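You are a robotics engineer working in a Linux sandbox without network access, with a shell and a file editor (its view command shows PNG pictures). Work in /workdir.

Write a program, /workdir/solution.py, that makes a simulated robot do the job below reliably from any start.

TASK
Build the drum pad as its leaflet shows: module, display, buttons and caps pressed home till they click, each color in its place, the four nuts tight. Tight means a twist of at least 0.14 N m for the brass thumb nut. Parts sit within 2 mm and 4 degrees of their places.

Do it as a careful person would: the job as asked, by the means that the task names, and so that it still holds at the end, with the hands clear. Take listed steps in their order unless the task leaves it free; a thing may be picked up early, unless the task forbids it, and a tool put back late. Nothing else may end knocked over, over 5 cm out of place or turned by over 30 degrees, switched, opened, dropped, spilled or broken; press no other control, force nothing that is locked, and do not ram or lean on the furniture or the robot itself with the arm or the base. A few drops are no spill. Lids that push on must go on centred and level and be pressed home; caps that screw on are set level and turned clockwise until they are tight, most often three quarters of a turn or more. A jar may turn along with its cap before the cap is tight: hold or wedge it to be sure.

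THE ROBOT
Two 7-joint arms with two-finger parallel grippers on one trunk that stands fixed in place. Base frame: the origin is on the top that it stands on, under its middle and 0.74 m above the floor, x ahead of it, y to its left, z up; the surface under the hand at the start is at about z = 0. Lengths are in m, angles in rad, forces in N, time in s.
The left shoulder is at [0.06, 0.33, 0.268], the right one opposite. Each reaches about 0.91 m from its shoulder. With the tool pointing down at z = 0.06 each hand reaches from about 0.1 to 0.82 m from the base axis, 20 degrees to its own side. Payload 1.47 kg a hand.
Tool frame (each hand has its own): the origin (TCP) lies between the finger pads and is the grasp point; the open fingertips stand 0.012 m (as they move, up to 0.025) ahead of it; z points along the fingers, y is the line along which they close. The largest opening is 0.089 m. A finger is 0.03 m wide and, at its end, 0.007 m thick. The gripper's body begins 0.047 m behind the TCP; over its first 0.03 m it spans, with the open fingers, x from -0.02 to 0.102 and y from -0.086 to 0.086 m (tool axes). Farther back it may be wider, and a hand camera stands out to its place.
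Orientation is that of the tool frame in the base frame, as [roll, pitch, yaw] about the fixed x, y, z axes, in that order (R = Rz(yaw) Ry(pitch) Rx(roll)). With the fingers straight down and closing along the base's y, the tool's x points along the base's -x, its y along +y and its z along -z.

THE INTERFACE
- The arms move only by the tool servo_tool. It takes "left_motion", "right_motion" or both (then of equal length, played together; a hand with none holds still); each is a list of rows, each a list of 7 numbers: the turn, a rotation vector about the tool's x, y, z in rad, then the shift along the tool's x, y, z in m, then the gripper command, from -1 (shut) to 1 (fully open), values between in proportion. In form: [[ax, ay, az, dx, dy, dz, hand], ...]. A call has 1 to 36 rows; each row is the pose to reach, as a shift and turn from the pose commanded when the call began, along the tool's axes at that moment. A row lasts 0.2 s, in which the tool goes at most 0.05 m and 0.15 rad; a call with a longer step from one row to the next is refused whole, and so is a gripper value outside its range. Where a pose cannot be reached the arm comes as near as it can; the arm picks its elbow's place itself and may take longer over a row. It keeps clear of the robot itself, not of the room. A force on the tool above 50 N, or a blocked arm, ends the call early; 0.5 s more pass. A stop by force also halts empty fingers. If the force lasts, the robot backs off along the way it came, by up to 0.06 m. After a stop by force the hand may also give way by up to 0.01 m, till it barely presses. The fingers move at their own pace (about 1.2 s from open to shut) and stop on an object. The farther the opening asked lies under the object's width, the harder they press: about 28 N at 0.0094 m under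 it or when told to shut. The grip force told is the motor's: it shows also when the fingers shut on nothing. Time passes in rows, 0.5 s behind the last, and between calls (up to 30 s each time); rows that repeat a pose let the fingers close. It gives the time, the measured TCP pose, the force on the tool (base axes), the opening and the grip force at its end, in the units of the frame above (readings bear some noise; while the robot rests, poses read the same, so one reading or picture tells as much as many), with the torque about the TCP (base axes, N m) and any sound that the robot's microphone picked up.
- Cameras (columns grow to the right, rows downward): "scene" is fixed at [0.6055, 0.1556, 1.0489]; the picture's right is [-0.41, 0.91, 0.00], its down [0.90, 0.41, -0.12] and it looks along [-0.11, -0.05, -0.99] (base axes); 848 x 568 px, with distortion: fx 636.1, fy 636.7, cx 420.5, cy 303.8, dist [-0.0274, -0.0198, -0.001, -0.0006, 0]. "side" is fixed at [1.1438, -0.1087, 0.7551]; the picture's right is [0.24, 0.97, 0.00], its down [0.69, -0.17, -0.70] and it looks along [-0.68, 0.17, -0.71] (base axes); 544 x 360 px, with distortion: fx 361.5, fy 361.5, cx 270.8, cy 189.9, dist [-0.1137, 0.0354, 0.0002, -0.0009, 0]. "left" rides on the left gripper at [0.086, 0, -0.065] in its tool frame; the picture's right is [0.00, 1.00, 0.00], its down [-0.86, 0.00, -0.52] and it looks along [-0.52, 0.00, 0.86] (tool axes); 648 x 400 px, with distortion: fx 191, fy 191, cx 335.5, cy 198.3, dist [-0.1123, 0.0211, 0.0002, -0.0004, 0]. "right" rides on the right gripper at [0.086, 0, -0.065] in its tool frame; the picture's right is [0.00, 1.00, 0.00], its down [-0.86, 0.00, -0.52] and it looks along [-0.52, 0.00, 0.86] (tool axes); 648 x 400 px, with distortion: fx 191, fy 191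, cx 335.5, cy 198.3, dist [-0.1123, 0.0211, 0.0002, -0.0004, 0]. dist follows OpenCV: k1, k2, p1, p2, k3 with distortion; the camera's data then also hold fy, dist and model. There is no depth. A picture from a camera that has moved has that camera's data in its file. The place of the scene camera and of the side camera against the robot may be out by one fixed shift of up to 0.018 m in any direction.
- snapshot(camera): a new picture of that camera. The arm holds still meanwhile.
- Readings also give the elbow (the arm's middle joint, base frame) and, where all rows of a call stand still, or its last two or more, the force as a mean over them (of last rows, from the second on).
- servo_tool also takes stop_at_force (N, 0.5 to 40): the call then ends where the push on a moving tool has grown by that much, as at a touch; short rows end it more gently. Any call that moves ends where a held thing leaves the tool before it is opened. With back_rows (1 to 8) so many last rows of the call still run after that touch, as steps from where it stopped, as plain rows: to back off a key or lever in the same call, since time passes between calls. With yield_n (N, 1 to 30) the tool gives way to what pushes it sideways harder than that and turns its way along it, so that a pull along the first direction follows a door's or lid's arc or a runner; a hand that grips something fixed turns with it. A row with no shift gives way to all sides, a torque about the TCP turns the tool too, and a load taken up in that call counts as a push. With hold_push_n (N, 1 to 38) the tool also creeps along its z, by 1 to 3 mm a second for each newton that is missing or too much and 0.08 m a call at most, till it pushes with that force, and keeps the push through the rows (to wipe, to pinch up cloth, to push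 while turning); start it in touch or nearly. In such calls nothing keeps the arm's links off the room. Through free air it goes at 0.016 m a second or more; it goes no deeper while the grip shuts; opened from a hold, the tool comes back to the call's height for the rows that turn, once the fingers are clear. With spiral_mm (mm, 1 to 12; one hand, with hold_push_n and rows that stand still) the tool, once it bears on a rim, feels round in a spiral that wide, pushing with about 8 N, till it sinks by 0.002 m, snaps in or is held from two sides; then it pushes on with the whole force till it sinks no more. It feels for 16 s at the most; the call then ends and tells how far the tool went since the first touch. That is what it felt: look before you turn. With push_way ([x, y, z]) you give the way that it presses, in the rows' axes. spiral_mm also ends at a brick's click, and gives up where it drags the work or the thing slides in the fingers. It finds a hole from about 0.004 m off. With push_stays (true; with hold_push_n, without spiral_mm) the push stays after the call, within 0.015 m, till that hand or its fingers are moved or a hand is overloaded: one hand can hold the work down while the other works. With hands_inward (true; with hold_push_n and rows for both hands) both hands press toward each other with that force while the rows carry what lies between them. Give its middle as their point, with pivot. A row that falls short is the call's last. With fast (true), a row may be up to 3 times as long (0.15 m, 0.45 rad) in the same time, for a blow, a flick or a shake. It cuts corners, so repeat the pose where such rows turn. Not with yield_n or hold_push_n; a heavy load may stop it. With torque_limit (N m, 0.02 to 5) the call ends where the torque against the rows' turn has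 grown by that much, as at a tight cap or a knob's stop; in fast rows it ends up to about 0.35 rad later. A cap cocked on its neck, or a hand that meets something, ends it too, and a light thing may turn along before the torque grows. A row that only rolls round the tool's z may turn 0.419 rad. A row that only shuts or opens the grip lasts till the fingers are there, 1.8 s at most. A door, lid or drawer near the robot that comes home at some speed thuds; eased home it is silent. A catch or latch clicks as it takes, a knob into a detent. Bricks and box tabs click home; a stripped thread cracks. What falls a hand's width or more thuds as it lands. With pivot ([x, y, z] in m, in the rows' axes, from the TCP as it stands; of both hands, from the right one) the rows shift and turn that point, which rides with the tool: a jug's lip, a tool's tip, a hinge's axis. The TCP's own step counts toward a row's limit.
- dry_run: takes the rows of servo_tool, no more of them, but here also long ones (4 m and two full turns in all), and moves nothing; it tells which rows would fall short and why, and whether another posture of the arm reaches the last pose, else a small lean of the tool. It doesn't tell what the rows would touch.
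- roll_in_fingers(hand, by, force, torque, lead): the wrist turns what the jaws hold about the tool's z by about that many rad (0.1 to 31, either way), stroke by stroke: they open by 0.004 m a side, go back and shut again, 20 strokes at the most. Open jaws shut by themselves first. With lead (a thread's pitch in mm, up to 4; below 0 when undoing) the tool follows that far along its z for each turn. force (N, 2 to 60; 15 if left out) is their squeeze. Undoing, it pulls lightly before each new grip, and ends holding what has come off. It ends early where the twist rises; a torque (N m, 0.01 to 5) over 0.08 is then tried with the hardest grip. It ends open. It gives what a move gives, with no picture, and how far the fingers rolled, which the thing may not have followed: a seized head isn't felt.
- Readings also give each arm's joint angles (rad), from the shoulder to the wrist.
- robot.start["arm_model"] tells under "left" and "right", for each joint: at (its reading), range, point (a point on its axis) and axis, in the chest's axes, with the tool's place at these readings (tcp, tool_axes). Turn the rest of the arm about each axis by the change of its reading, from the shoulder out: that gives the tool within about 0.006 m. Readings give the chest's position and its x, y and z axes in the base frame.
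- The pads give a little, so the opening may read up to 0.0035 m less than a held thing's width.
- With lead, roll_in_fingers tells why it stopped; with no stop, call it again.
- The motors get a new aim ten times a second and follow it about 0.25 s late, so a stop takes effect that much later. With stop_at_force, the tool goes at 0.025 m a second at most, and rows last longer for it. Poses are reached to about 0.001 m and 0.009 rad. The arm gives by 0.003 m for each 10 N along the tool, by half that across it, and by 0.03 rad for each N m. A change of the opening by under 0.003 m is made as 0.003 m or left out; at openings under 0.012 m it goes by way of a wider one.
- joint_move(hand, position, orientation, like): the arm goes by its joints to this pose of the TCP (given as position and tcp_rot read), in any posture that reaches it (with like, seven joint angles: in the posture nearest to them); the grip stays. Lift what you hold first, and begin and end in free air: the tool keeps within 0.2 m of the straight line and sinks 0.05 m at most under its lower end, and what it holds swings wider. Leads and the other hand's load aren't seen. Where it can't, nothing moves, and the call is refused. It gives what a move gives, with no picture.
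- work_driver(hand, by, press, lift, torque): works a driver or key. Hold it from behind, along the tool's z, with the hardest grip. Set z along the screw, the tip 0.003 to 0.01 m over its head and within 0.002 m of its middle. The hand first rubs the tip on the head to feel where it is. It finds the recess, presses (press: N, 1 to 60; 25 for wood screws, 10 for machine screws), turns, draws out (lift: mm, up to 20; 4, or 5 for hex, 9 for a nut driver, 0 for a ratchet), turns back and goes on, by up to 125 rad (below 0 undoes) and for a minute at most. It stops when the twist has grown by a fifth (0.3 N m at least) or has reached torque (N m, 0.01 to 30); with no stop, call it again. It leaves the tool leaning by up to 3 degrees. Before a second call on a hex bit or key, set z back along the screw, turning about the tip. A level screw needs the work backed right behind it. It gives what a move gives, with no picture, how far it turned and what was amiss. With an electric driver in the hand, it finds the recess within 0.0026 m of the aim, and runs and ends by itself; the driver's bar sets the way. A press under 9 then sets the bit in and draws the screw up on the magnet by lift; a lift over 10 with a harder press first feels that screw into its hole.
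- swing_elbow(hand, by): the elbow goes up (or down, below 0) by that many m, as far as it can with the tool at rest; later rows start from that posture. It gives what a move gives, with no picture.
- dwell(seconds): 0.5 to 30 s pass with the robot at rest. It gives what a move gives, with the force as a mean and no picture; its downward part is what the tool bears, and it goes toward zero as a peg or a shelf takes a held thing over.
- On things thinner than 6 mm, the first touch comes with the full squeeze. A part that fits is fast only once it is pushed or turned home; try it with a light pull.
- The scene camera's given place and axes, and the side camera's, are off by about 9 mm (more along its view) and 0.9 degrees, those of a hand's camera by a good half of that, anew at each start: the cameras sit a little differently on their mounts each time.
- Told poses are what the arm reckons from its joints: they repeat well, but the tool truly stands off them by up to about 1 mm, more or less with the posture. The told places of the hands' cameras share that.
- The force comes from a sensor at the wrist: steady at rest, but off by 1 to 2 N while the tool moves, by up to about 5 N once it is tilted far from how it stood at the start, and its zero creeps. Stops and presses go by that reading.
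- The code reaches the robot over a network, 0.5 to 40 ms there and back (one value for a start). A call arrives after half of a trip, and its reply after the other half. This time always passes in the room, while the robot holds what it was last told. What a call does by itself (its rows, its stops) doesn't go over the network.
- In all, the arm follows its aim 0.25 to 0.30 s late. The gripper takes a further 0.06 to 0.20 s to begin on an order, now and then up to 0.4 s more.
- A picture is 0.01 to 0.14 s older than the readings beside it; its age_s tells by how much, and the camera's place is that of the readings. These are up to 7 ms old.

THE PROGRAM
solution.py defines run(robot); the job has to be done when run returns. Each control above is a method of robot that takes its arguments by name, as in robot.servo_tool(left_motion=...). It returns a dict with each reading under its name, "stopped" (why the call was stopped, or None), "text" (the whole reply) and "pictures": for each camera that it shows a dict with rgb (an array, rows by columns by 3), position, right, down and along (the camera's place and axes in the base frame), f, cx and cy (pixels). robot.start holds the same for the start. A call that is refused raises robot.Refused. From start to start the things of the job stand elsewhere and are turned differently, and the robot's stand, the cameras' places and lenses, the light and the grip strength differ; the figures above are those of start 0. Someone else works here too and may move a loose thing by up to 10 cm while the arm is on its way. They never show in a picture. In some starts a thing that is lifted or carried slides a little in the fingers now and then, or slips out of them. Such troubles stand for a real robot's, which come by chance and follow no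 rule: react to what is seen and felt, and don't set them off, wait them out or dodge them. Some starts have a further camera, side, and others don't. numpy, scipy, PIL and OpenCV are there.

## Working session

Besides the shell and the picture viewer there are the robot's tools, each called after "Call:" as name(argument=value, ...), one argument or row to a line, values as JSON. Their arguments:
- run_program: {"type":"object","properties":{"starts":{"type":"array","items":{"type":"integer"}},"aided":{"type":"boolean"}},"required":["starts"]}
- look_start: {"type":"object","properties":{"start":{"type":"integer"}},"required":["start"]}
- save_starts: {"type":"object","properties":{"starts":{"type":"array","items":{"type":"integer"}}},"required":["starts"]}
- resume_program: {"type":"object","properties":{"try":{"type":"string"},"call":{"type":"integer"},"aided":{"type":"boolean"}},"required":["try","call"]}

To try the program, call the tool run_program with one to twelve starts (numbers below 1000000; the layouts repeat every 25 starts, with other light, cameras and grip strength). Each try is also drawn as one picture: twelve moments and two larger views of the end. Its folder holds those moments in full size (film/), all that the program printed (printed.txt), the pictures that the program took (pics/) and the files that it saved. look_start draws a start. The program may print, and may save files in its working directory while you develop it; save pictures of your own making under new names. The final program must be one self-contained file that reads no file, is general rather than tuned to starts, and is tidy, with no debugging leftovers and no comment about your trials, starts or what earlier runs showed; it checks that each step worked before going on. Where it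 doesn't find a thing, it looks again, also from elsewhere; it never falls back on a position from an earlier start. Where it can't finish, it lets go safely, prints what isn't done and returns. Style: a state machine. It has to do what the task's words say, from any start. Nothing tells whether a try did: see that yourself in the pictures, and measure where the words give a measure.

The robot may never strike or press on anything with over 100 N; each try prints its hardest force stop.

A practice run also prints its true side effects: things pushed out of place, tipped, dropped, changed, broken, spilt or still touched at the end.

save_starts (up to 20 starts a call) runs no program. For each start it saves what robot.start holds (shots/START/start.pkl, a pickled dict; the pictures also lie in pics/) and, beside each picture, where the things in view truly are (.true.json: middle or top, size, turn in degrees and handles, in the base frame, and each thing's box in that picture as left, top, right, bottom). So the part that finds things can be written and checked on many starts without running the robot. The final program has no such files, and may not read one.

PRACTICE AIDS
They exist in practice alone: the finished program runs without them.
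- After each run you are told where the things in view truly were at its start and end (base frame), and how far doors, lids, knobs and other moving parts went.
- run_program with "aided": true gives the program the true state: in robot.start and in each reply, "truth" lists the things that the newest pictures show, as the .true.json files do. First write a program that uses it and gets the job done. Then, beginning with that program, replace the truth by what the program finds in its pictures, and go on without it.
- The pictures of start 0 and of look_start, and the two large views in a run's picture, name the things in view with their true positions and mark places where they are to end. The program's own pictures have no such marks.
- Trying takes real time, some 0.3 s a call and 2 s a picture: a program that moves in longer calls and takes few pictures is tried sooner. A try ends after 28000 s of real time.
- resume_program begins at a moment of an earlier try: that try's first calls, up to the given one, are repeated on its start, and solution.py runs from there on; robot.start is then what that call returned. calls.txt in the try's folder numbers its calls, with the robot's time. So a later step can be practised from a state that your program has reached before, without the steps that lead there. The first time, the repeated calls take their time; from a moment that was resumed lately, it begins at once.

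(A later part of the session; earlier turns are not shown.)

View /workdir/runs/027_start127/film.png

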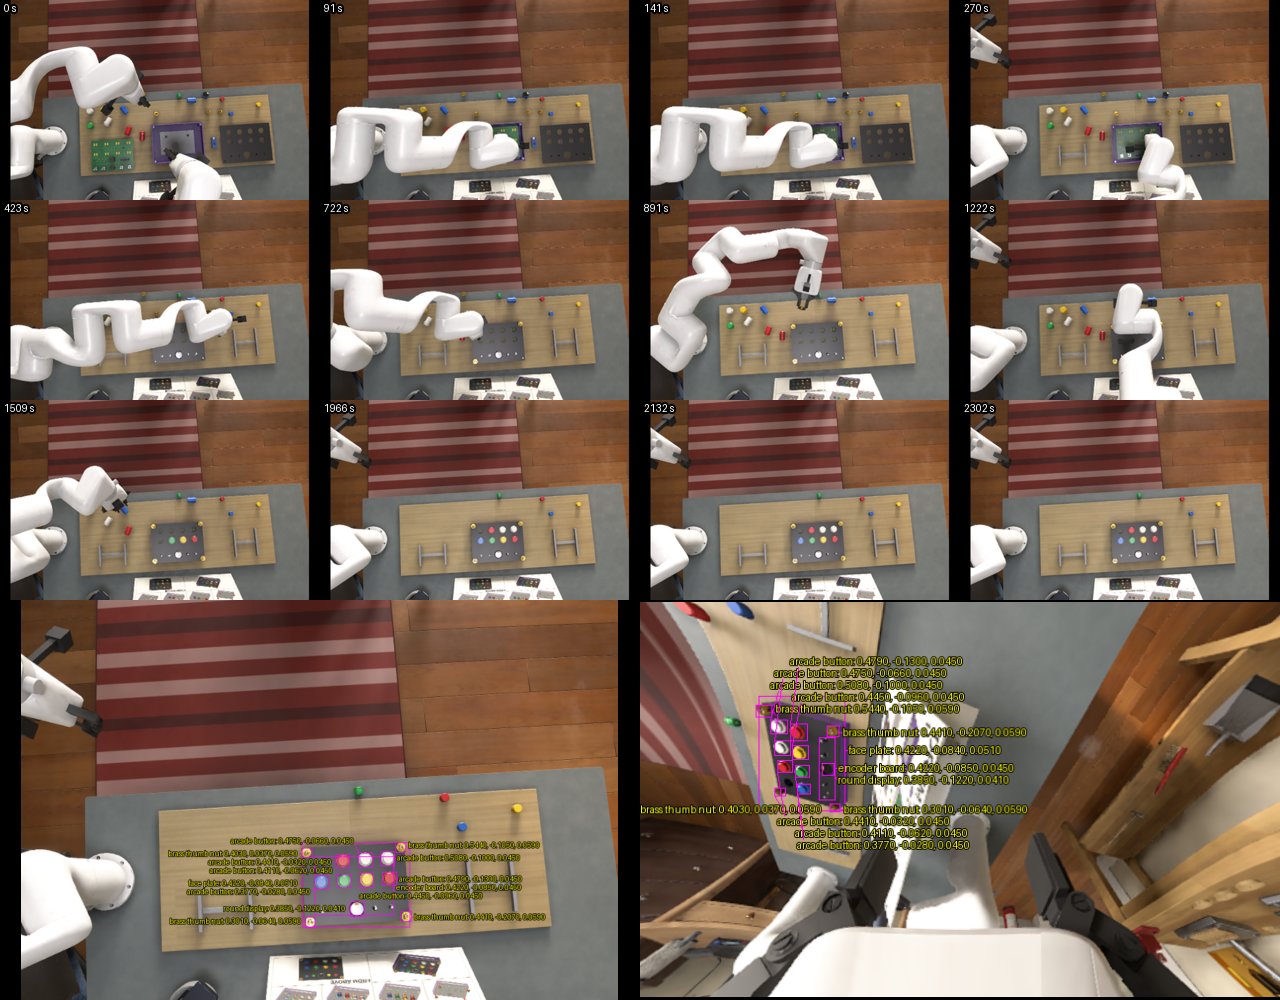

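```bash
cd /workdir; awk '$2>1700 && $2<1900' runs/027_start127/calls.txt | awk '{printf "%s:%s:%s ", $1,$2,substr($4,1,4)}'; echo; ls runs/027_start127/pics | tail -330 | grep png | tr '\n' ' ' | head -c 2500; echo; cat src/d_arm.py
```

```text
1155:1701.1:serv 1156:1701.9:serv 1157:1702.6:serv 1158:1703.4:serv 1159:1704.2:serv 1160:1704.9:serv 1161:1705.7:serv 1162:1706.5:serv 1163:1707.2:serv 1164:1708.0:serv 1165:1708.8:serv 1166:1709.5:serv 1167:1710.3:serv 1168:1711.0:serv 1169:1711.8:serv 1170:1713.0:serv 1171:1713.9:serv 1172:1717.2:serv 1173:1717.2:snap 1174:1720.2:serv 1175:1720.2:snap 1176:1723.3:serv 1177:1725.9:serv 1178:1727.3:serv 1179:1729.8:serv 1180:1731.0:join 1181:1731.9:join 1182:1733.3:serv 1183:1735.7:serv 1184:1737.4:serv 1185:1738.5:serv 1186:1739.5:serv 1187:1742.0:serv 1188:1742.0:snap 1189:1744.2:serv 1190:1744.2:snap 1191:1746.0:serv 1192:1748.7:serv 1193:1749.9:serv 1194:1751.5:serv 1195:1752.8:join 1196:1755.2:serv 1197:1755.2:snap 1198:1756.1:serv 1199:1757.6:serv 1200:1758.4:serv 1201:1759.2:serv 1202:1759.9:serv 1203:1761.1:serv 1204:1761.9:serv 1205:1762.7:serv 1206:1763.4:serv 1207:1764.3:serv 1208:1765.1:serv 1209:1765.9:serv 1210:1767.2:serv 1211:1767.9:serv 1212:1768.7:serv 1213:1769.5:serv 1214:1770.2:serv 1215:1771.0:serv 1216:1771.7:serv 1217:1772.5:serv 1218:1773.3:serv 1219:1774.0:serv 1220:1774.8:serv 1221:1775.5:serv 1222:1778.5:serv 1223:1779.2:serv 1224:1780.0:serv 1225:1780.8:serv 1226:1781.5:serv 1227:1782.3:serv 1228:1783.0:serv 1229:1783.8:serv 1230:1784.6:serv 1231:1785.7:serv 1232:1786.7:serv 1233:1791.5:serv 1234:1793.3:serv 1235:1796.0:serv 1236:1797.0:serv 1237:1797.8:serv 1238:1797.8:snap 1239:1800.2:serv 1240:1800.2:snap 1241:1807.6:serv 1242:1810.2:serv 1243:1811.3:serv 1244:1814.1:serv 1245:1815.3:join 1246:1816.3:join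 1247:1817.6:serv 1248:1818.8:join 1249:1819.6:join 1250:1821.6:serv 1251:1824.1:serv 1252:1825.5:serv 1253:1826.4:serv 1254:1827.5:serv 1255:1830.9:serv 1256:1833.6:serv 1257:1833.6:snap 1258:1835.6:serv 1259:1835.6:snap 1260:1838.2:serv 1261:1838.9:serv 1262:1841.5:serv 1263:1842.8:serv 1264:1845.3:serv 1265:1846.3:serv 1266:1847.0:serv 1267:1849.3:serv 1268:1849.4:snap 1269:1851.8:serv 1270:1851.8:snap 1271:1852.7:serv 1272:1853.9:join 1273:1854.8:serv 1274:1855.8:join 1275:1856.8:serv 1276:1856.8:snap 1277:1858.2:serv 1278:1858.3:snap 1279:1860.2:serv 1280:1860.2:snap 1281:1861.6:serv 1282:1861.6:snap 1283:1863.0:serv 1284:1863.0:snap 1285:1864.9:serv 1286:1866.7:serv 1287:1866.7:snap 1288:1868.0:serv 1289:1868.0:snap 1290:1870.1:serv 1291:1870.1:snap 1292:1871.8:serv 1293:1873.4:join 1294:1875.5:serv 1295:1875.5:snap 1296:1876.8:serv 1297:1876.8:snap 1298:1878.3:serv 1299:1878.3:snap 
1377_right.png 1379_right.png 1381_right.png 1383_right.png 1385_right.png 1388_left.png 1390_left.png 1392_left.png 1394_left.png 1396_left.png 1398_left.png 1404_scene.png 1406_right.png 1412_right.png 1414_right.png 1416_right.png 1418_right.png 1420_right.png 1423_left.png 1425_left.png 1427_left.png 1429_left.png 1431_left.png 1433_left.png 1437_scene.png 1439_right.png 1445_right.png 1447_right.png 1449_right.png 1451_right.png 1453_right.png 1456_left.png 1458_left.png 145_left.png 1460_left.png 1462_left.png 1464_left.png 1466_left.png 1470_scene.png 1472_right.png 1478_right.png 1480_right.png 1482_right.png 1484_right.png 1486_right.png 1489_left.png 1491_left.png 1493_left.png 1495_left.png 1497_left.png 1499_left.png 1503_scene.png 1505_right.png 1511_right.png 1513_right.png 1515_right.png 1517_right.png 1519_right.png 1522_left.png 1524_left.png 1526_left.png 1528_left.png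 1530_left.png 1532_left.png 1536_scene.png 1538_right.png 1544_right.png 1546_right.png 1548_right.png 1550_right.png 1552_right.png 1555_left.png 1557_left.png 1559_left.png 1561_left.png 1563_left.png 1565_left.png 1569_scene.png 1571_right.png 1577_right.png 1579_right.png 1581_right.png 1583_right.png 1585_right.png 1588_left.png 1590_left.png 1592_left.png 1594_left.png 1596_left.png 1598_left.png 168_right.png 170_right.png 176_right.png 257_right.png 318_left.png 320_left.png 332_right.png 335_right.png 340_right.png 357_right.png 364_right.png 371_right.png 384_left.png 386_left.png 400_right.png 402_right.png 408_right.png 507_right.png 509_right.png 515_right.png 570_left.png 573_left.png 580_left.png 637_left.png 639_left.png 653_left.png 655_left.png 657_left.png 659_left.png 674_right.png 676_right.png 678_right.png 680_right.png 683_left.png 685_left.png 699_left.png 701_left.png 703_left.png 705_left.png 721_right.png 723_right.png 725_right.png 727_right.png 734_left.png 736_left.png 750_left.png 752_left.png 771_right.png 773_right.png 775_right.png 780_right.png 786_left.png 788_left.png 801_left.png 803_left.png 824_right.png 829_right.png 834_right.png 836_right.png 841_left.png 843_left.png 859_right.png 863_right.png 869_left.png 871_left.png 889_right.png 891_right.png 896_right.png 947_right.png 951_right.png 969_left.png 971_left.png 981_left.png 983_left.png 988_left.png 
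# ------------------------------------------------------------------------------------------------
# The arms
# ------------------------------------------------------------------------------------------------

WRIST = np.array([0, 0, -0.25])
BRISK = (0.08, 0.3)
CARRYING = (0.035, 0.25)
STEADY = (0.03, 0.14)
SLOW = (0.005, 0.1)
FEELING = (0.002, 0.1)
ELBOW_HELD = [0, 1, 3, 4, 5, 6]


class Setback(Exception):
    """Something didn't go as it should; the text tells what."""


class FellShort(Setback):
    """An arm couldn't get to where it was sent."""


class Arm:
    """One arm: its readings, the pose last commanded (aim), its kinematics and its moves."""

    def __init__(self, robot, side):
        self.robot, self.side = robot, side
        chest = Pose(robot.start["chest position"], np.transpose(robot.start["chest axes"]))
        model = robot.start["arm_model"][side]
        self.zero, self.limits = np.array(model["at"]), np.array(model["range"])
        self.pivots, self.hinges = chest(model["point"]), unit(model["axis"] @ chest.R.T)
        tool_axes = turn(turn_vector(np.transpose(model["tool_axes"])))
        self.tool = chest * Pose(model["tcp"], tool_axes)
        self.shoulder, self.senses = self.pivots[0], np.sign(self.hinges[:, 2])
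        outward = np.sign(self.shoulder[1]) * 25 * DEG
        self.home = Pose(self.shoulder + 0.27 * level(outward), pointing(outward)).at_height(0.36)
        self.mount, self.bias, self.grip = MOUNT, np.zeros(3), FULL_OPENING
        self.missed, self.clicked, self.leaflet_top = [], False, UP[None]
        self.read(robot.start)
        self.aim = self.pose

    def read(self, reply):
        def value(name):
            return np.array(reply[f"{self.side}_{name}"], float)

        axes = Rotation.from_euler("xyz", value("tcp_rot")).as_matrix()
        self.reading = Pose(value("position"), axes)
        self.joints, self.opening = value("joint angles"), float(value("gripper_width"))
        self.force = value("ft_force")
        self.clicked |= any(sound in str(reply.get("heard")) for sound in ("snap", "click"))
        return reply

    @property
    def pose(self):
        return self.reading.shifted(self.bias)

    @property
    def twist(self):
        """How far the last joint has turned the camera's side to the left."""
        return self.joints[6] * self.senses[6]

    def look(self):
        return View(self.robot.snapshot(camera=self.side)["pictures"][self.side], self)

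    def azimuth(self, point):
        return heading(point - self.shoulder)

    def forward(self, joints):
        """For rows of joint angles: the tool's poses, and a point and the axis of each joint."""
        link, points, axes = Poses(0 * joints[:, :3], [np.eye(3)] * len(joints)), [], []
        for pivot, hinge, angles in zip(self.pivots, self.hinges, (joints - self.zero).T):
            points.append(link.p + link.R @ pivot)
            axes.append(link.R @ hinge)
            turned = link.R @ Rotation.from_rotvec(np.outer(angles, hinge)).as_matrix()
            link = Poses(points[-1] - turned @ pivot, turned)
        return link * self.tool, np.stack(points, 1), np.stack(axes, 1)

    def approach(self, joints, places, axes, free=slice(7)):
        """Joint angles one least step nearer to these tool poses, and how far off they were."""
        reached, points, hinges = self.forward(joints)
        error = np.c_[places - reached.p, turn_vector(axes @ reached.R.transpose(0, 2, 1))]
        slope = np.concatenate([np.cross(hinges, reached.p[:, None] - points), hinges], 2)[:, free]
        step = np.linalg.solve(slope @ slope.transpose(0, 2, 1) + 1e-4 * np.eye(slope.shape[1]),
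                               slope @ error[..., None])[..., 0]
        joints = joints.copy()
        joints[:, free] += step / np.maximum(1, np.abs(step).max(1, keepdims=True) / 0.5)
        return joints, np.abs(error).max(1)

    def spare(self, joints):
        return np.minimum(joints - self.limits[:, 0], self.limits[:, 1] - joints).min(1)

    def gap(self, joints):
        """How far the upper arm, its bulge at the shoulder and the forearm keep off the leaflet."""
        _, points, axes = self.forward(joints)
        share = np.linspace(0, 1, 12)[:, None]

        def link(first, last, share):
            return points[:, [first]] + share * (points[:, [last]] - points[:, [first]])

        inward = -np.sign(self.shoulder[1]) * axes[:, [1]]
        links = [(link(1, 2, share), 0.045),
                 (link(1, 2, 0.565 * share - 0.065) + inward * (0.053 + 0.036 * share),
                  0.044 + 0.031 * share),
                 (link(3, 5, share), 0.065 + 0.04 * ramp(np.abs(joints[:, 4, None, None]), 0.2, 1))]
        gaps = [np.linalg.norm(middle[:, :, None] - self.leaflet_top, axis=3) - radius
                for middle, radius in links]
        return np.min(gaps, (0, 2, 3))

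    def polar(self, tools):
        """The wrist's radius and azimuth about the shoulder, and the tool's angles from there."""
        wrist = tools.p + tools.R @ WRIST
        yaw, lean, roll = pointing_angles(tools.R)
        azimuth = self.azimuth(wrist)
        return np.array([apart(wrist, self.shoulder), azimuth, wrap(yaw - azimuth), lean, roll])

    def postures(self, tools):
        """Joint angles with the elbow high for these poses, and which are in easy reach."""
        _, azimuth, twist, lean, roll = self.polar(tools)
        joints = np.tile([0, 0, 0, 1.6, 0, np.pi - 1.6, 0], (len(tools), 1))
        joints[:, 0], joints[:, 6] = azimuth * self.senses[0], twist * self.senses[6]
        for share in np.minimum(np.arange(15) / 7, 1):
            axes = pointing(azimuth + twist, lean * share, roll * share)
            places = tools.p + (tools.R - axes) @ WRIST
            joints, error = self.approach(joints, places, axes, ELBOW_HELD)
        easy = ((error < MM) & (self.spare(joints) > 0.1) & (joints[:, 1] > -1)
                & (joints[:, 3] > 0.4) & (joints[:, 5] > 0.3))
        for pose in self.missed:
            easy &= (np.linalg.norm(tools.p - pose.p, axis=1) > 0.08) | (
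                (tools.R * pose.R).sum((1, 2)) < 1 + 2 * np.cos(0.3))
        return joints, easy

    def arc(self, goal, ease=0):
        """A way round the shoulder to goal. With ease, the arm is drawn in and righted on it."""
        ends = self.polar(Poses.of(self.aim, goal))
        ends[2, 0] = self.twist + wrap(ends[2, 0] - self.twist)
        share = np.linspace(0, 1, 25)
        radius, azimuth, twist, lean, roll = ends[:, :1] + share * np.diff(ends)
        bow = ease * np.sin(np.pi * share)
        axes = pointing(azimuth + twist, lean * (1 - bow), roll * (1 - bow))
        wrist = self.shoulder + (radius + bow * (0.42 - radius) / 2)[:, None] * level(azimuth)
        places = wrist - axes @ WRIST
        places[:, 2] = self.aim.p[2] + share * (goal.p[2] - self.aim.p[2])
        return Poses(places, axes)

    def play(self, poses, **options):
        """Runs through poses, one a row. True if it was stopped on the way."""
        command = float(np.clip(2 * self.grip / FULL_OPENING - 1, -1, 1))
        for first in range(0, len(poses), 36):
            rows, last = [], np.zeros(3)
            for pose in poses[first:first + 36]:
                vector = turn_vector(self.aim.R.T @ pose.R)
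                last = min(vector, vector - 2 * np.pi * unit(vector),
                           key=lambda v: np.linalg.norm(v - last))
                rows.append([*map(float, last), *map(float, self.aim.local(pose.p)), command])
            if self.heed(self.robot.servo_tool(**{f"{self.side}_motion": rows}, **options), pose):
                return True
        return False

    def go_by_joints(self, joints):
        """In free air, takes the posture nearest to joints that has the tool at its aim."""
        angles = Rotation.from_matrix(self.aim.R).as_euler("xyz")
        reply = self.robot.joint_move(hand=self.side, position=(self.aim.p - self.bias).tolist(),
                                      orientation=angles.tolist(), like=joints.tolist())
        if self.heed(reply, self.aim):
            raise Setback(f"the {self.side} arm was stopped on its way")

    def heed(self, reply, goal):
        """Takes in the reply to a move to goal. True if it was stopped."""
        self.read(reply)
        self.aim = self.pose if reply["stopped"] else goal
        if "left the tool" in str(reply["stopped"]):
            raise Setback("it left the fingers")
        return bool(reply["stopped"])

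    @staticmethod
    def spaced(path, pace):
        """Picks rows from a finely sampled path, evenly and no farther apart than pace allows."""
        steps = np.array([a.step_to(b) for a, b in zip(path, path[1:])])
        lengths = (np.linalg.norm(steps.reshape(-1, 2, 3), axis=2) / pace).max(1) + 1e-9
        gone, rows = np.r_[0, np.cumsum(lengths)], []
        for mark in np.linspace(0, gone[-1], int(np.ceil(gone[-1])) + 1)[1:]:
            k = min(np.searchsorted(gone, mark), len(steps)) - 1
            rows.append(path[k].nudged(steps[k] * (mark - gone[k]) / lengths[k]))
        return rows

    def move(self, goal, pace=STEADY, **options):
        """A short, straight move. True if it was stopped."""
        return self.play(self.spaced([self.aim, goal], pace), **options)

    def lift(self, by):
        return self.move(self.aim.raised(by))

    def lower(self, by, force, pace=FEELING):
        """Goes down by so much, or till it touches with that force. True if it touched."""
        return self.move(self.aim.raised(-by), pace, stop_at_force=force)

    def before_sag(self, rows):
        """How many of the rows can be run before the elbow sinks aside or nears the leaflet."""
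        joints = self.joints[None]
        for count, pose in enumerate(rows):
            for _ in range(2):
                joints, _ = self.approach(joints, pose.p, pose.R)
            if abs(joints[0, 2]) > 0.55 or self.gap(joints)[0] < 0.02:
                return count
        return len(rows)

    def right_elbow(self):
        """With the tool at rest in free air, swings the elbow upright or away from the leaflet."""
        joints, ways, scores = np.tile(self.joints, (2, 1)), [], []
        possible = np.ones(2, bool)
        for swing in np.linspace(self.joints[2], [-0.35, 0.35], 30):
            joints = np.c_[joints[:, :2], swing, joints[:, 3:]]
            for _ in range(2):
                joints, error = self.approach(joints, self.aim.p, self.aim.R, ELBOW_HELD)
            possible &= (error < MM) & (self.spare(joints) > 0.08) | (not ways)
            ways.append(joints)
            score = np.minimum(self.gap(joints), 0.03) - 0.01 * np.abs(swing)
            scores.append(np.where(possible, score, -1))
        last, side = np.unravel_index(np.argmax(scores), np.shape(scores))
        way = np.array(ways)[:last + 1, side]
        while abs(way[-1, 2] - way[0, 2]) > 0.08:
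            astray = np.linalg.norm(self.forward((way + way[0]) / 2)[0].p - self.aim.p, axis=1)
            way = way[max(1, (np.maximum.accumulate(astray) < 6 * MM).sum() - 1):]
            self.go_by_joints(way[0])

    def follow(self, path, goal, pace):
        """Goes up to a path, along it and down to goal, and rights the elbow on it as needed."""
        def rows_of(*leg):
            still = all(pose.near(leg[0], 0.1 * MM, 0.001) for pose in leg)
            return [] if still else self.spaced(leg, pace) + [leg[-1]]

        up, along, down = rows_of(self.aim, path[0]), rows_of(*path), rows_of(path[-1], goal)
        rows, least = up + along + down or [goal], len(up)
        while rows:
            count = self.before_sag(rows)
            if len(rows) == len(down):
                count = len(rows)
            sagging = count < len(rows)
            if sagging:
                count = min(max(count, least), len(rows) - len(down))
            if self.play(rows[:count], fast=pace is not STEADY):
                raise Setback(f"the {self.side} arm was stopped on its way")
            if sagging:
                with contextlib.suppress(self.robot.Refused):
                    self.right_elbow()
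            rows, least = rows[count:], 1
        if not self.pose.near(goal, 2 * MM, 0.015):
            self.play([goal] * 2)
        if not self.pose.near(goal, 2 * MM, 0.015) and self.pose.near(goal, 15 * MM, 0.1):
            self.aim = self.pose
            self.move(goal)
        if not self.pose.near(goal, 3 * MM, 0.03):
            self.aim = self.pose
            self.missed.append(goal)
            raise FellShort(f"the {self.side} arm fell short")

    def settle(self, goal, distance=0.45 * MM, angle=0.012):
        """Sinks a little, and takes out what the readings show it to be off the line above goal."""
        for _ in range(3):
            step = self.pose.step_to(goal)
            step[3:] *= np.linalg.norm(step[3:]) > angle
            if np.linalg.norm(step[:2]) < distance and not step[3:].any():
                break
            self.move(self.aim.nudged(np.r_[0.7 * step[:2], -MM, 0.7 * step[3:]]))

    def open_to(self, opening):
        self.grip = opening
        self.play([self.aim])

    def press(self, forces, floor):
        """Presses down in stages, giving way sideways, till it clicks or the tool is at floor.

        forces(z) is the most that it may press with at the height z. It ends without load.
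        """
        zero = self.force
        self.lower(self.pose.p[2] - floor, 4, (0.003, 0.1))
        for _ in range(30):
            push, z = self.force - zero, self.pose.p[2]
            if self.clicked or push[2] > forces(z) - 1 or z < floor:
                break
            depth = np.clip((forces(z) - push[2]) / 3.5, 0.7, 3.5)
            self.move(self.aim.shifted(np.r_[push[:2] / 7, -depth] * MM))
        self.move(self.pose)

    def roll_to(self, twist, step=0.41, **options):
        """Turns about the tool's axis till the last joint stands at twist. True if stopped."""
        angles = np.linspace(0, self.twist - twist, int(abs(self.twist - twist) / step) + 2)[1:]
        return self.play([self.aim * Pose.flat((0, 0, 0), a) for a in angles], **options)

    def unwind(self):
        """In free air, brings the joints back to the usual posture if they have left it."""
        joints = self.postures(Poses.of(self.pose))[0][0]
        if np.abs(joints - self.joints).max() > 1.3:
            self.go_by_joints(joints)
```

```bash
cd /workdir; cat src/g_plan.py; cat dev.py; cat e1.py; cat build.sh
```

```text
# ------------------------------------------------------------------------------------------------
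# Planning
# ------------------------------------------------------------------------------------------------

HOVER = 0.05
CEILING = 0.075
GAP = 4 * MM
GRAZING = 30
LEANS = np.array([-15, 70]) * DEG
BOWL = np.vstack([ring(0, 0, -60 * np.cos(a), 60 * np.sin(a), 8)[:, :3] for a in (0.3, 0.8, 1.4)])


def hand_room(relief, tools, opening):
    """For each pose, by how many mm the hand keeps clear of what's beside it; 0 if it doesn't."""
    room, skin = np.zeros(len(tools)), hand_skin(round(opening, 3))
    for first in range(0, len(tools), 200):
        left = np.arange(first, min(first + 200, len(tools)))
        points = tools[left](skin)
        for margin in (2, 3, 5, 8, 12):
            clear = (points[..., 2] - relief.widened(margin)(points) > 1.2 * MM).all(1)
            left, points = left[clear], points[clear]
            room[left] = margin
    return room


def cramped(room):
    """The cost of having so little room."""
    return np.where(room > 0, 12 / np.maximum(room, 1) ** 2, np.inf)


class Planner:
    """Finds paths, viewpoints and grasps that are in reach and clear of what's on the bench."""

    def __init__(self, bench, arms):
        self.bench, self.arms = bench, arms
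        for arm in arms:
            arm.leaflet_top = bench.leaflet(line(LEAFLET[2], LEAFLET[3], 40)[:, :3])

    def strain(self, arm, tools, relief):
        """A cost for each pose: low in a comfortable posture, endless if the arm can't be there."""
        if not len(tools):
            return np.zeros(0)
        joints, easy = arm.postures(tools)
        _, points, axes = arm.forward(joints)
        other, = (a for a in self.arms if a is not arm)
        gap = arm.gap(joints)
        wrist = np.stack([points[:, 5] + 0.025 * axes[:, 5], points[:, 5] - 0.025 * axes[:, 5],
                          points[:, 6], points[:, 6] - 0.09 * tools.R[:, :, 2],
                          0.7 * points[:, 5] + 0.3 * points[:, 3]], 1)
        hand = tools(np.vstack([box_points(*box, 0.05) for box in hand_boxes(0.06)[4:]]))
        clear = np.min([apart(hand, column).min(1) for column in (arm.shoulder, other.shoulder)]
                       + [apart(wrist, column).min(1) - size for column, size in (
                           (other.shoulder, 0.075), (other.home.p, 0.08), (np.zeros(3), 0.005))], 0)
        wrist = wrist[:, :, None] + BOWL
        easy &= (wrist[..., 2] > relief.widened(12)(wrist)).all((1, 2))
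        easy &= (gap > -6 * MM) & (clear > 0.105)
        cost = (GRAZING * ramp(gap, 0.025, 0) ** 2 + 45 * ramp(gap, 0, -6 * MM)
                + 4 * ramp(clear, 0.16, 0.1)
                + ramp(joints[:, 3], 0.9, 0.4) + ramp(joints[:, 3], 2.7, 3.1)
                + ramp(joints[:, 5], 0.7, 0.3) + ramp(np.abs(joints[:, [4, 6]]).max(1), 2.5, 3)
                + 0.08 * np.abs(joints - arm.joints)[:, [0, 4, 6]].sum(1)
                + 0.4 * np.abs(joints[:, 4]))
        return np.where(easy, cost, np.inf)

    def access(self, arm, tools, relief, cost):
        """The cost with the strain added of coming down to each pose from above."""
        cost, possible = np.array(cost, float), np.isfinite(cost)
        cost[possible] += np.maximum(*(self.strain(arm, tools[possible].raised(by), relief)
                                       for by in (0, HOVER)))
        return cost

    def route(self, arm, goal, load):
        """A path round the shoulder from above the arm's aim to above goal, over everything."""
        relief = self.bench.obstacles()
        openings = np.linspace(arm.opening, arm.grip, 3)
        skin = np.vstack([load] + [hand_skin(round(opening, 3)) for opening in openings])
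        routes = []
        for ease in (0, 0.4, 1):
            tools = arm.arc(goal, ease)
            points = tools(skin)
            lowest = np.maximum(relief.widened(12)(points) + 0.015, CEILING)
            rises = (lowest - points[..., 2]).max(1)
            rises[[0, -1]] = np.maximum(rises[[0, -1]], 0)
            tools = tools.raised(upper_hull(tools.p[:, 2] + rises) - tools.p[:, 2])
            routes.append(((self.strain(arm, tools, relief)[1:-1] > GRAZING).sum(), tools))
            if not routes[-1][0]:
                break
        return list(min(routes, key=lambda route: route[0])[1])

    def viewpoint(self, arm, point, height, yaw=None, side=None, unlike=()):
        """A tool pose with the camera at height and point in the free part of its picture.

        It is turned toward yaw, looks from the direction side, or differs from the views unlike.
        """
        slants = np.array([(0, 0.25), (15, 0.1), (0, 0.7), (30, -0.1), (35, -0.5), (45, -0.8)])
        yaws, kinds = combinations(arm.azimuth(point) + np.arange(-170, 171, 20) * DEG, range(6))
        lean, ahead = slants[kinds].T
        rays = UP + ahead[:, None] * level(yaws)
        axes = pointing(yaws, lean * DEG)
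        tools = Poses(point + rays * (height - point[2]) - axes @ MOUNT.p, axes)
        relief = self.bench.obstacles()
        cost = 2 * cramped(hand_room(relief, tools.raised(-0.015), FULL_OPENING))
        if yaw is not None:
            cost += 0.5 * kinds + 4 * np.abs(wrap(yaws - yaw))
        if side is not None:
            cost += 6 * np.linalg.norm(unit(rays) - unit(UP + side), axis=1)
        for other in unlike:
            cost += 3 * ramp(np.linalg.norm(unit(rays) - unit(other - point), axis=1), 0.75, 0)
        cost += self.strain(arm, tools, relief)
        return tools[cost.argmin()] if np.isfinite(cost.min()) else None

    def carry(self, thing, seat, grasps, costs, opening, keyed=True, but=None):
        """The best plan to take what is at pose thing by one of the grasps and bring it to seat."""
        picks, puts = (Poses.of(*(pose * grasp for grasp in grasps)) for pose in (thing, seat))
        relief, plans = self.bench.obstacles(but), []
        rooms = [cramped(hand_room(relief, tools, opening)) if but else np.zeros(len(grasps))
                 for tools in (picks, puts)]
        for arm in self.arms:
            take, put = (self.access(arm, tools, relief, room + costs)
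                         for tools, room in zip((picks, puts), rooms))
            before, after = arm.polar(picks)[2], arm.polar(puts)[2]
            cost = take[:, None] + put + 0.1 * np.abs(before[:, None] - after) + 0.3 * np.abs(after)
            if keyed:
                cost[~np.eye(len(grasps), dtype=bool)] = np.inf
            first, second = np.unravel_index(cost.argmin(), cost.shape)
            plans.append(Plan(arm, picks[first], puts[second], opening, cost.min(), True))
        return cheapest(plans)

    def for_panel(self, step):
        """The board is held by its chip, the plate by the web between two of its holes."""
        if step.kind == "board":
            opening, quarters = 0.02 + 2 * GAP, np.arange(4)
            chip = (0, 0.016, 0.003 + tip_lead(0.02))
            grasps = [Pose(chip, pointing(k * np.pi / 2)) for k in quarters]
            costs = 0.3 * (quarters % 2)
        else:
            opening, grasps, costs = 0.024 + 2 * GAP, [], [0, 1, 1, 1]
            for side, lean in ((-1, -16), (1, -16), (-1, 18), (1, 18)):
                axes = pointing(side * np.pi / 2, lean * DEG)
                corner = np.array([0, -8 - 4.5 * side / np.tan(2 * lean * DEG), -4.5]) * MM
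                tip = (-np.sign(lean) * PAD, 0, tip_lead(0.024))
                grasps.append(Pose(corner - axes @ tip, axes))
        return self.carry(self.bench.panels[step.kind], self.bench.case * step.place, grasps,
                          np.array(costs), opening)

    @staticmethod
    def fitting_grasps(kind):
        fit, shape = FITS[kind], SHAPES[kind]
        yaws = (0, np.pi) if kind == "module" else np.arange(0, 360, 15) * DEG
        place = UP * (fit.tips - shape.height / 2 + tip_lead(fit.neck))
        return [Pose(place, pointing(yaw)) for yaw in yaws]

    def for_part(self, part, step, moves):
        """A plan to fit the part, or else to set it down so that it is nearer to that."""
        seat, grasps = self.bench.case * step.place, self.fitting_grasps(part.kind)
        relief, puts = self.bench.obstacles(part), Poses.of(*(seat * grasp for grasp in grasps))
        opening = FITS[part.kind].neck + 2 * GAP
        room = cramped(hand_room(relief, puts, opening))
        at_seat = [self.access(arm, puts, relief, room).min() for arm in self.arms]
        plan = None
        if part.pose.tilt < 7 * DEG:
            plan = self.carry(Pose.flat(part.pose.p, part.pose.yaw), seat, grasps,
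                              np.zeros(len(grasps)), opening, bool(part.shape.box), part)
        if plan:
            plan.cost -= min(at_seat)
            if plan.cost < 5 * (1 + moves):
                return plan
        fitters = [arm for arm, cost in zip(self.arms, at_seat) if cost < min(at_seat) + 4]
        return cheapest([plan, self.staging(part, relief, fitters)])

    @staticmethod
    def moving_grasps(part):
        """Tool poses that hold the part well enough to move it, with their widths and costs."""
        fit, pose = FITS[part.kind], part.pose
        if part.kind == "module":
            ways, widths = np.vstack([pose.R.T[:2], -pose.R.T[:2]]), np.tile([0.046, fit.width], 2)
        else:
            first = unit(np.cross(UP, pose.axis) + 1e-6 * pose.R[:, 1])
            ways = np.array([turn(pose.axis * a * DEG) @ first for a in range(0, 360, 15)]
                            + [pose.axis, -pose.axis])
            widths = np.array([fit.width] * 24 + [part.shape.height] * 2)
        way, lean, along, depth = combinations(
            np.flatnonzero(np.abs(ways[:, 2]) < 0.53), np.array([-15, -8, 0, 12, 25, 40, 55]) * DEG,
            np.array([6, 0, -6, -9, -12]) * MM, np.array([3, 4.5, 6, 8, 11]) * MM)
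        down = unit(ways[:, 2:] * ways - UP)
        axes = np.stack([np.cross(ways, down), ways, down], 2)[way]
        axes = axes @ Rotation.from_rotvec(np.outer(lean, [0, 1, 0])).as_matrix()
        leads = np.array([tip_lead(width) for width in widths])[way]
        contact = np.c_[along, 0 * along, leads - depth]
        waist = pose(UP * (fit.waist - part.shape.height / 2 + fit.band / 3 * pose.axis[2]))
        held = np.where(way[:, None] < 24, waist, pose.p)
        cost = (2.5 * ramp(depth, 8 * MM, 2 * MM) ** 2 + 1.2 * (along / (12 * MM)) ** 2
                + 2 * np.abs(ways[way, 2]) + 0.5 * np.abs(lean) + 10 * (widths[way] - fit.width))
        return Poses(held - np.einsum("nij,nj->ni", axes, contact), axes), widths[way], cost

    def staging(self, part, relief, fitters):
        """A plan to stand the part upright on the mat, or else to lay it where that can be done."""
        tools, widths, cost = self.moving_grasps(part)
        for width in np.unique(widths):
            these = widths == width
            cost[these] += cramped(hand_room(relief, tools[these], width + 2 * GAP))
        costs = np.array([self.access(arm, tools, relief, cost) for arm in self.arms])
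        axis = part.pose.axis @ tools.R
        endwise = np.abs(axis[:, 1]) > 0.9
        skin, hand = part.skin, hand_skin(round(FITS[part.kind].width, 3))
        lying = {"button": 84, "cap": 90, "nut": 90}.get(part.kind, 0) * DEG
        options = []
        for tilt in (0, lying, -lying) if lying and part.pose.tilt > 45 * DEG else (0,):
            wanted = np.where(endwise, 0, wrap(np.arctan2(axis[:, 0], -axis[:, 2]) - tilt))
            lean = np.clip(wanted, *LEANS)
            rest = np.abs(wanted - lean) / DEG / (12 if part.kind == "button" else 24)
            up = np.c_[np.sin(lean), 0 * lean, -np.cos(lean)]
            turned_up = np.einsum("nij,nj->ni", tools.R, up)
            foot = (skin @ turned_up.T).min(0) - (tools.p * turned_up).sum(1)
            drop = np.maximum(foot - (hand @ up.T).min(0) + 1.5 * MM, 0)
            extra = 20 * bool(tilt) + 25 * endwise + 3 * rest ** 2 + drop / MM + 0.5 * np.abs(lean)
            extra[(rest >= 1) | (drop >= 3 * MM) | (rest > 0) & (lying == 0)] = np.inf
            options += [(cost[k] + extra[k], arm, k, tilt, lean[k], drop[k] - foot[k])
                        for arm, cost in zip(self.arms, costs)
                        for k in np.flatnonzero(np.isfinite(cost + extra))]
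        best, tried = None, set()
        for cost, arm, k, tilt, lean, height in sorted(options, key=lambda option: option[0]):
            if best and cost + 6 > best.cost:
                break
            if (arm, tilt, round(lean / 0.15)) not in tried:
                tried.add((arm, tilt, round(lean / 0.15)))
                plan = Plan(arm, tools[k], None, widths[k] + 2 * GAP, cost + 4, False)
                held = part.at(tools[k].inverse() * part.pose)
                self.find_spot(plan, held, lean, height, relief, fitters)
                best = cheapest([best, plan])
        return best

    def clearing(self, part):
        """The neighbour that is most easily taken out of the part's way, and the plan for that."""
        plans = {self.staging(other, self.bench.obstacles(other), []): other
                 for other in self.bench.loose
                 if other is not part and apart(other.pose.p, part.pose.p) < 0.055}
        plan = cheapest(plans)
        return plan and plans[plan], plan

    def set_aside(self, arm, held, opening):
        """A plan to put down the part that the arm holds at the pose held."""
        lean = np.clip(np.arctan2(held.pose.axis[0], -held.pose.axis[2]), *LEANS)
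        skin = np.vstack([held.skin, hand_skin(round(opening, 3))])
        height = -(skin @ pointing(0, lean)[2]).min()
        plan = Plan(arm, arm.aim, None, opening, 0, False)
        self.find_spot(plan, held, lean, height + 1.5 * MM, self.bench.obstacles(), [arm])
        return cheapest([plan])

    def find_spot(self, plan, held, lean, height, relief, fitters):
        """Completes a plan with a free place on the mat, where the tool stands so high over it."""
        u, v = combinations(np.arange(-0.39, 0.391, 0.03), np.arange(-0.15, 0.081, 0.025))
        spots = self.bench.mat(np.c_[u, v, 0 * u])
        patch = np.vstack([ring(0, 0, 0, r, 1 + r // 2)[:, :3] for r in (0, 12, 24, 34)])
        spots = spots[(relief.widened(8)(spots[:, None] + patch) < MAT + MM).all(1)]
        spot, yaw = combinations(range(len(spots)), np.arange(0, 360, 45) * DEG)
        room = hand_room(relief, Poses(spots[spot], pointing(yaw)).raised(0.035), 0.04)
        hemmed_in = (np.bincount(spot, room < 5, len(spots)) > 0) & bool(held.shape.box)
        spot, twist = combinations(range(len(spots)), np.arange(-165, 166, 15) * DEG)
        spots = spots[spot]
        axes = pointing(plan.arm.azimuth(spots) + twist, lean)
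        tools = Poses((spots - axes @ held.pose.p) * [1, 1, 0], axes).raised(MAT + height)
        top = axes @ held.pose.axis
        handy = [(np.abs(apart(spots, arm.shoulder) - 0.44) < 0.17)
                 & ((top[:, 2] > 0.7) | (np.abs(wrap(heading(top) - arm.azimuth(spots))) < 2.2))
                 for arm in fitters or self.arms]
        cost = (cramped(hand_room(relief, tools, plan.opening)) * 2 + 8 * ~np.any(handy, 0)
                + 4 * hemmed_in[spot] + 3 * apart(spots, plan.pick.p))
        cost = self.access(plan.arm, tools, relief, cost)
        plan.cost += cost.min(initial=np.inf)
        if np.isfinite(plan.cost):
            plan.put = tools[cost.argmin()]


class Plan:
    """An arm takes a thing at the tool pose pick, and at put fits it (final) or sets it down."""

    def __init__(self, arm, pick, put, opening, cost, final):
        self.arm, self.pick, self.put, self.opening = arm, pick, put, opening
        self.cost, self.final = cost, final


def cheapest(plans):
    return min((plan for plan in plans if plan and np.isfinite(plan.cost)),
               key=lambda plan: plan.cost, default=None)




# ---- development only: recorder ----
import pickle, time, traceback, os
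OUT = open('out.txt', 'w')
np.set_printoptions(suppress=True, linewidth=200)
def log(*a):
    print(*[np.round(x, 4) if isinstance(x, (np.ndarray, float)) else x for x in a], file=OUT, flush=True)
def print(*a, file=None, **k): OUT.write(" ".join(map(str, a)) + "\n"); OUT.flush()
def things(o):
    T=o.get('truth',[]);return T['things'] if isinstance(T,dict) else T
class Recorder:
    def __init__(s, robot):
        s._r = robot; s.start = robot.start; s.Refused = robot.Refused; s.f = open('rec.pkl', 'wb'); s.last = robot.start; s.n = 0; s.clock = 0; s.truth=[]
        pickle.dump(('start', {}, s.slim(robot.start)), s.f); s.t0 = time.time()
    def slim(s, o):
        o = dict(o)
        if o.get('pictures'): o['pictures'] = {c: {k: (cv2.imencode('.png', np.asarray(v,np.uint8))[1] if k == 'rgb' else v) for k, v in p.items()} for c, p in o['pictures'].items()}
        return o
    def __getattr__(s, name):
        def call(**kw):
            s.n += 1
            try:
                o = getattr(s._r, name)(**kw)
            except s._r.Refused as e:
                pickle.dump((name, kw, ('refused', str(e))), s.f); s.f.flush(); log('  REFUSED', name, str(e)); raise
            pickle.dump((name, kw, s.slim(o)), s.f); s.f.flush(); s.last = o; s.clock = o.get('clock', s.clock)
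            if name == 'snapshot': s.truth = things(o)
            ex = {k[:22]+(k[-9:] if 'leant' in k else ''): str(v)[:100].replace('the force on the tool changed by as much as','F').replace(' (right hand)','').replace(' (left hand)','') for k, v in o.items() if v is not None and not k.startswith('stopped in') and not (name=='swing_elbow' and 'out of reach' in k) and k not in ('text', 'taken', 'pictures', 'truth', 'clock', 'chest position', 'chest axes') and not k.startswith(('left_', 'right_', 'left joints', 'right joints', 'hardest', 'stops so'))}
            side = kw.get('hand') or ('left' if 'left_motion' in kw else 'right')
            opts = {k: v for k, v in kw.items() if not k.endswith('motion') and k not in ('fast','position','orientation','like','hand')}
            if name != 'snapshot': log('     #%d %.1f %s %s n%d' % (s.n, s.clock, side[0], name[:5], len(kw.get(side + '_motion', []))), (np.array(o[side + '_position']) * 1000).round(1), 'w%.1f' % (o[side + '_gripper_width'] * 1000), 'F', o[side + '_ft_force'], 'Tz', o[side + '_ft_torque'][2], 'q3', o[side + '_joint angles'][2], opts or '', ex or '')
            else: log('     #%d look' % s.n, kw['camera'])
            return o
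        return call
def desc(p):
    if not p:return 'NONE'
    a=pointing_angles(p.pick.R);b=pointing_angles(p.put.R)
    return '%s %s c%.1f pick(l%d r%d) put(l%d R%.2f)'%(p.arm.side[0],'FIT' if p.final else 'stage',p.cost,a[1]/DEG,a[2]/DEG,b[1]/DEG,apart(p.put.p,p.arm.shoulder))
def versus(robot, pose, word):
    T=[t for t in robot.truth if word in t['name']]
    if not T: return ''
    t=min(T,key=lambda t:np.linalg.norm(pose.p-t['centre']));e=(pose.p-t['centre'])/MM
    return '' if np.linalg.norm(e)>25 else 'ERR %s tilt %.1f/%s yaw %.2f'%(e.round(2),pose.tilt/DEG,t['tilt'],wrap(pose.yaw-t['yaw']*DEG)/DEG)
class Saver(pickle.Pickler):
    def persistent_id(s, o):
        if isinstance(o, Recorder): return 'robot'
        if isinstance(o, Relief): return 'relief'
class Loader(pickle.Unpickler):
    def persistent_load(s, k): return s.robot if k == 'robot' else None
    def find_class(s, m, n): return globals()[n] if n in globals() and not m.startswith(('numpy','builtins','copy')) else super().find_class(m, n)
def load_job(path, robot):
    L = Loader(open(path, 'rb')); L.robot = robot; job, name = L.load()
    if job.bench:
        job.bench.update()
        for p in job.bench.loose+job.bench.fitted+[job.part]:
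            if p:p.shape=SHAPES[p.kind]
    return job, name
STATES = [n for n in ('survey choose search inspect take_panel fit_panel check_panel take_part set_down fit_part fasten press screw check_nut recover finish').split() if hasattr(Job, n)]
def instrument():
    import sys, types
    if __name__ not in sys.modules or getattr(sys.modules[__name__], 'Job', None) is not Job:
        m = types.ModuleType(__name__); m.__dict__.update(globals()); sys.modules[__name__] = m
    os.makedirs('st', exist_ok=True)
    def wrapped(name, f):
        def state(job):
            r = job.robot
            if name not in ('choose','fasten'):
                log('STATE #%d %.1f %s %s wall %d' % (r.n, r.clock, name, job.step, time.time() - r.t0))
                with open('st/%d_%s.pkl' % (r.n, name), 'wb') as o: Saver(o).dump((job, name))
            if globals().get('STOP') and STOP(job, name): return None
            try: nxt = f(job)
            except Setback as e: log('SETBACK', job.step, e); raise
            if name == 'survey': log('  parts', len(job.bench.loose), 'bias', [(a.bias/MM).round(1) for a in job.arms])
            if name == 'inspect' and job.part: log('  part sc %.2f lead %.2f tilt %d' % (job.part.score, job.part.lead, job.part.pose.tilt / DEG), desc(job.plan), versus(r, job.part.pose, job.part.kind))
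            return nxt
        return state
    for n in STATES: setattr(Job, n, wrapped(n, getattr(Job, n)))
    f0 = Job.lower_in
    def lower_in(job, *a):
        k = job.step.kind
        log('  held', (job.held.p / MM).round(2), (turn_vector((job.seat*job.held.inverse()).R@job.plan.put.R.T) / DEG).round(2), versus(job.robot, job.arm.pose * job.held, k))
        for n in job.bench.mounted: log('  ', n, versus(job.robot, job.bench.panels[n], n))
        try: return f0(job, *a)
        finally: log('  height %.1f' % (job.height() / MM), 'clicked', job.arm.clicked, 'xy', (job.arm.pose.R.T@((job.arm.pose * job.held).p - job.seat.p) / MM).round(2)[:2])
    Job.lower_in = lower_in
    f2 = globals()['in_fingers']
    def in_fingers(part, view):
        o = f2(part, view); log('  in_fingers', (part.pose.step_to(o) * [1000,1000,1000,57.3,57.3,57.3]).round(1)[[0,5]]); return o
    globals()['in_fingers'] = in_fingers
    f3 = Arm.press
    def press(arm, forces, floor):
        n = arm.robot.n; f3(arm, forces, floor); log('  pressed calls', arm.robot.n - n, 'over floor %.1f' % ((arm.pose.p[2] - floor) / MM), arm.clicked)
    Arm.press = press
    f1 = globals()['fit_edges']
    def fit_edges(*a, **k):
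        o = f1(*a, **k); log('  fit_edges n%d share %.2f' % (len(a[0]), o[1]), (a[1].step_to(o[0]) * [1000,1000,1000,57.3,57.3,57.3]).round(2)); return o
    globals()['fit_edges'] = fit_edges
def run(robot):
    robot = Recorder(robot); instrument()
    try:
        if globals().get('RESUME'):
            job, name = load_job(RESUME, robot); robot.n = int(os.path.basename(RESUME).split('_')[0])
            job.survey = getattr(job, name); job.run()
        else:
            job = Job(robot)
            if globals().get('PREP'): PREP(job)
            job.run()
    except Exception: log(traceback.format_exc()); raise
    log('END', robot.clock, 'real', int(time.time() - robot.t0), 'rss', __import__('resource').getrusage(0).ru_maxrss // 1024, len(job.todo))
STOP=lambda job,name: job.robot.clock>2600
#!/bin/bash
# ./build.sh [extra.py ...] -> solution.py ; always also lib.py
cd /workdir; cat src/*.py > lib.py; cat lib.py "$@" > solution.py
```

```bash
cd /workdir; ls runs/027_start127/pics | grep png | sort -n | tr '\n' ' ' | head -c 3000; echo; grep -n snap runs/027_start127/calls.txt | awk -F'[: ]' '{printf "%s:%s ", $2,$3}' | head -c 2600
```

```text
000_left.png 000_right.png 000_scene.png 000_side.png 004_scene.png 006_right.png 011_right.png 017_right.png 022_right.png 024_right.png 026_right.png 029_right.png 035_left.png 037_left.png 040_left.png 042_left.png 044_left.png 046_left.png 049_left.png 052_left.png 054_left.png 062_left.png 145_left.png 168_right.png 170_right.png 176_right.png 257_right.png 318_left.png 320_left.png 332_right.png 335_right.png 340_right.png 357_right.png 364_right.png 371_right.png 384_left.png 386_left.png 400_right.png 402_right.png 408_right.png 507_right.png 509_right.png 515_right.png 570_left.png 573_left.png 580_left.png 637_left.png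 639_left.png 653_left.png 655_left.png 657_left.png 659_left.png 674_right.png 676_right.png 678_right.png 680_right.png 683_left.png 685_left.png 699_left.png 701_left.png 703_left.png 705_left.png 721_right.png 723_right.png 725_right.png 727_right.png 734_left.png 736_left.png 750_left.png 752_left.png 771_right.png 773_right.png 775_right.png 780_right.png 786_left.png 788_left.png 801_left.png 803_left.png 824_right.png 829_right.png 834_right.png 836_right.png 841_left.png 843_left.png 859_right.png 863_right.png 869_left.png 871_left.png 889_right.png 891_right.png 896_right.png 947_right.png 951_right.png 969_left.png 971_left.png 981_left.png 983_left.png 988_left.png 1015_left.png 1019_left.png 1025_left.png 1055_right.png 1057_right.png 1064_right.png 1078_left.png 1080_left.png 1101_right.png 1103_right.png 1108_left.png 1110_left.png 1115_left.png 1127_left.png 1129_left.png 1143_right.png 1145_right.png 1151_right.png 1174_right.png 1176_right.png 1189_right.png 1191_right.png 1199_right.png 1238_right.png 1240_right.png 1253_right.png 1255_right.png 1262_right.png 1304_left.png 1306_left.png 1323_right.png 1325_right.png 1334_scene.png 1336_right.png 1342_right.png 1344_right.png 1346_right.png 1348_right.png 1350_right.png 1353_left.png 1355_left.png 1357_left.png 1361_left.png 1363_left.png 1365_left.png 1369_scene.png 1371_right.png 1377_right.png 1379_right.png 1381_right.png 1383_right.png 1385_right.png 1388_left.png 1390_left.png 1392_left.png 1394_left.png 1396_left.png 1398_left.png 1404_scene.png 1406_right.png 1412_right.png 1414_right.png 1416_right.png 1418_right.png 1420_right.png 1423_left.png 1425_left.png 1427_left.png 1429_left.png 1431_left.png 1433_left.png 1437_scene.png 1439_right.png 1445_right.png 1447_right.png 1449_right.png 1451_right.png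 1453_right.png 1456_left.png 1458_left.png 1460_left.png 1462_left.png 1464_left.png 1466_left.png 1470_scene.png 1472_right.png 1478_right.png 1480_right.png 1482_right.png 1484_right.png 1486_right.png 1489_left.png 1491_left.png 1493_left.png 1495_left.png 1497_left.png 1499_left.png 1503_scene.png 1505_right.png 1511_right.png 1513_right.png 1515_right.png 1517_right.png 1519_right.png 1522_left.png 1524_left.png 1526_left.png 1528_left.png 1530_left.png 1532_left.png 1536_scene.png 1538_right.png 1544_right.png 1546_right.png 1548_right.png 
3:6.4 5:11.2 9:15.6 14:20.8 18:24.0 20:25.4 22:27.1 24:29.2 29:36.3 31:39.0 33:41.2 35:42.3 37:43.6 39:45.2 41:47.3 43:79.2 45:81.5 51:91.3 125:154.5 145:176.3 147:179.3 152:191.3 228:255.0 285:310.0 287:312.6 298:336.8 300:339.2 305:352.8 321:368.2 327:376.9 334:387.3 346:406.0 348:408.6 361:435.3 363:437.7 368:447.2 463:573.3 465:575.7 470:585.6 523:680.7 525:683.3 532:695.8 587:792.2 589:794.6 602:818.1 604:820.4 606:825.1 608:829.0 622:857.9 624:860.3 626:863.1 628:867.0 631:875.2 633:877.6 646:899.5 648:901.6 650:906.1 652:909.9 667:941.8 669:944.2 671:948.0 673:951.6 680:964.2 682:966.6 695:988.7 697:990.9 716:1026.1 718:1028.5 720:1031.9 725:1038.6 730:1051.1 732:1053.5 745:1075.8 747:1078.0 767:1113.9 772:1119.2 777:1125.8 779:1129.5 784:1142.5 786:1144.9 801:1172.2 805:1176.4 811:1188.3 813:1191.0 830:1221.6 832:1224.9 837:1234.0 887:1325.2 891:1329.9 908:1363.2 910:1366.3 920:1387.2 922:1389.2 927:1398.1 954:1421.5 958:1425.4 963:1437.8 993:1469.5 995:1471.5 1002:1484.4 1016:1502.4 1018:1504.8 1038:1540.5 1040:1542.5 1045:1551.1 1047:1553.1 1052:1563.3 1064:1581.4 1066:1584.1 1079:1609.9 1081:1612.9 1087:1622.6 1110:1643.8 1112:1646.7 1125:1667.2 1127:1669.5 1134:1682.1 1173:1717.2 1175:1720.2 1188:1742.0 1190:1744.2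 1197:1755.2 1238:1797.8 1240:1800.2 1257:1833.6 1259:1835.6 1268:1849.4 1270:1851.8 1276:1856.8 1278:1858.3 1280:1860.2 1282:1861.6 1284:1863.0 1287:1866.7 1289:1868.0 1291:1870.1 1295:1875.5 1297:1876.8 1299:1878.3 1303:1911.6 1305:1914.0 1311:1918.8 1313:1920.2 1315:1922.3 1317:1923.7 1319:1925.0 1322:1928.7 1324:1930.1 1326:1931.4 1328:1933.1 1330:1934.2 1332:1935.7 1338:1966.2 1340:1968.7 1346:1973.5 1348:1975.0 1350:1977.0 1352:1978.5 1354:1979.9 1357:1983.5 1359:1985.7 1361:1987.1 1363:1989.6 1365:1990.7 1367:1992.8 1371:2021.4 1373:2023.7 1379:2028.6 1381:2030.1 1383:2032.1 1385:2033.6 1387:2035.0 1390:2038.7 1392:2040.8 1394:2042.1 1396:2043.8 1398:2045.7 1400:2047.0 1404:2076.2 1406:2078.6 1412:2083.4 1414:2084.9 1416:2087.6 1418:2089.7 1420:2091.0 1423:2094.5 1425:2096.6 1427:2097.9 1429:2100.4 1431:2101.5 1433:2102.9 1437:2131.7 1439:2134.8 1445:2140.8 1447:2142.3 1449:2144.3 1451:2146.4 1453:2147.7 1456:2151.2 1458:2153.3 1460:2154.6 1462:2157.1 1464:2158.3 1466:2160.5 1470:2191.4 1472:2194.5 1478:2199.5 1480:2200.8 1482:2202.8 1484:2204.1 1486:2205.4 1489:2209.1 1491:2211.2 1493:2212.5 1495:2215.0 1497:2216.2 1499:2217.7 1503:2246.6 1505:2248.9 1511:2254.7 1513:2256.1 1515:2258.8 1517:2260.3 1519:2261.7 1522:2265.2 1524:2267.3 1526:2268.6 1528:2270.3 1530:2271.4 1532:2272.7 
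```

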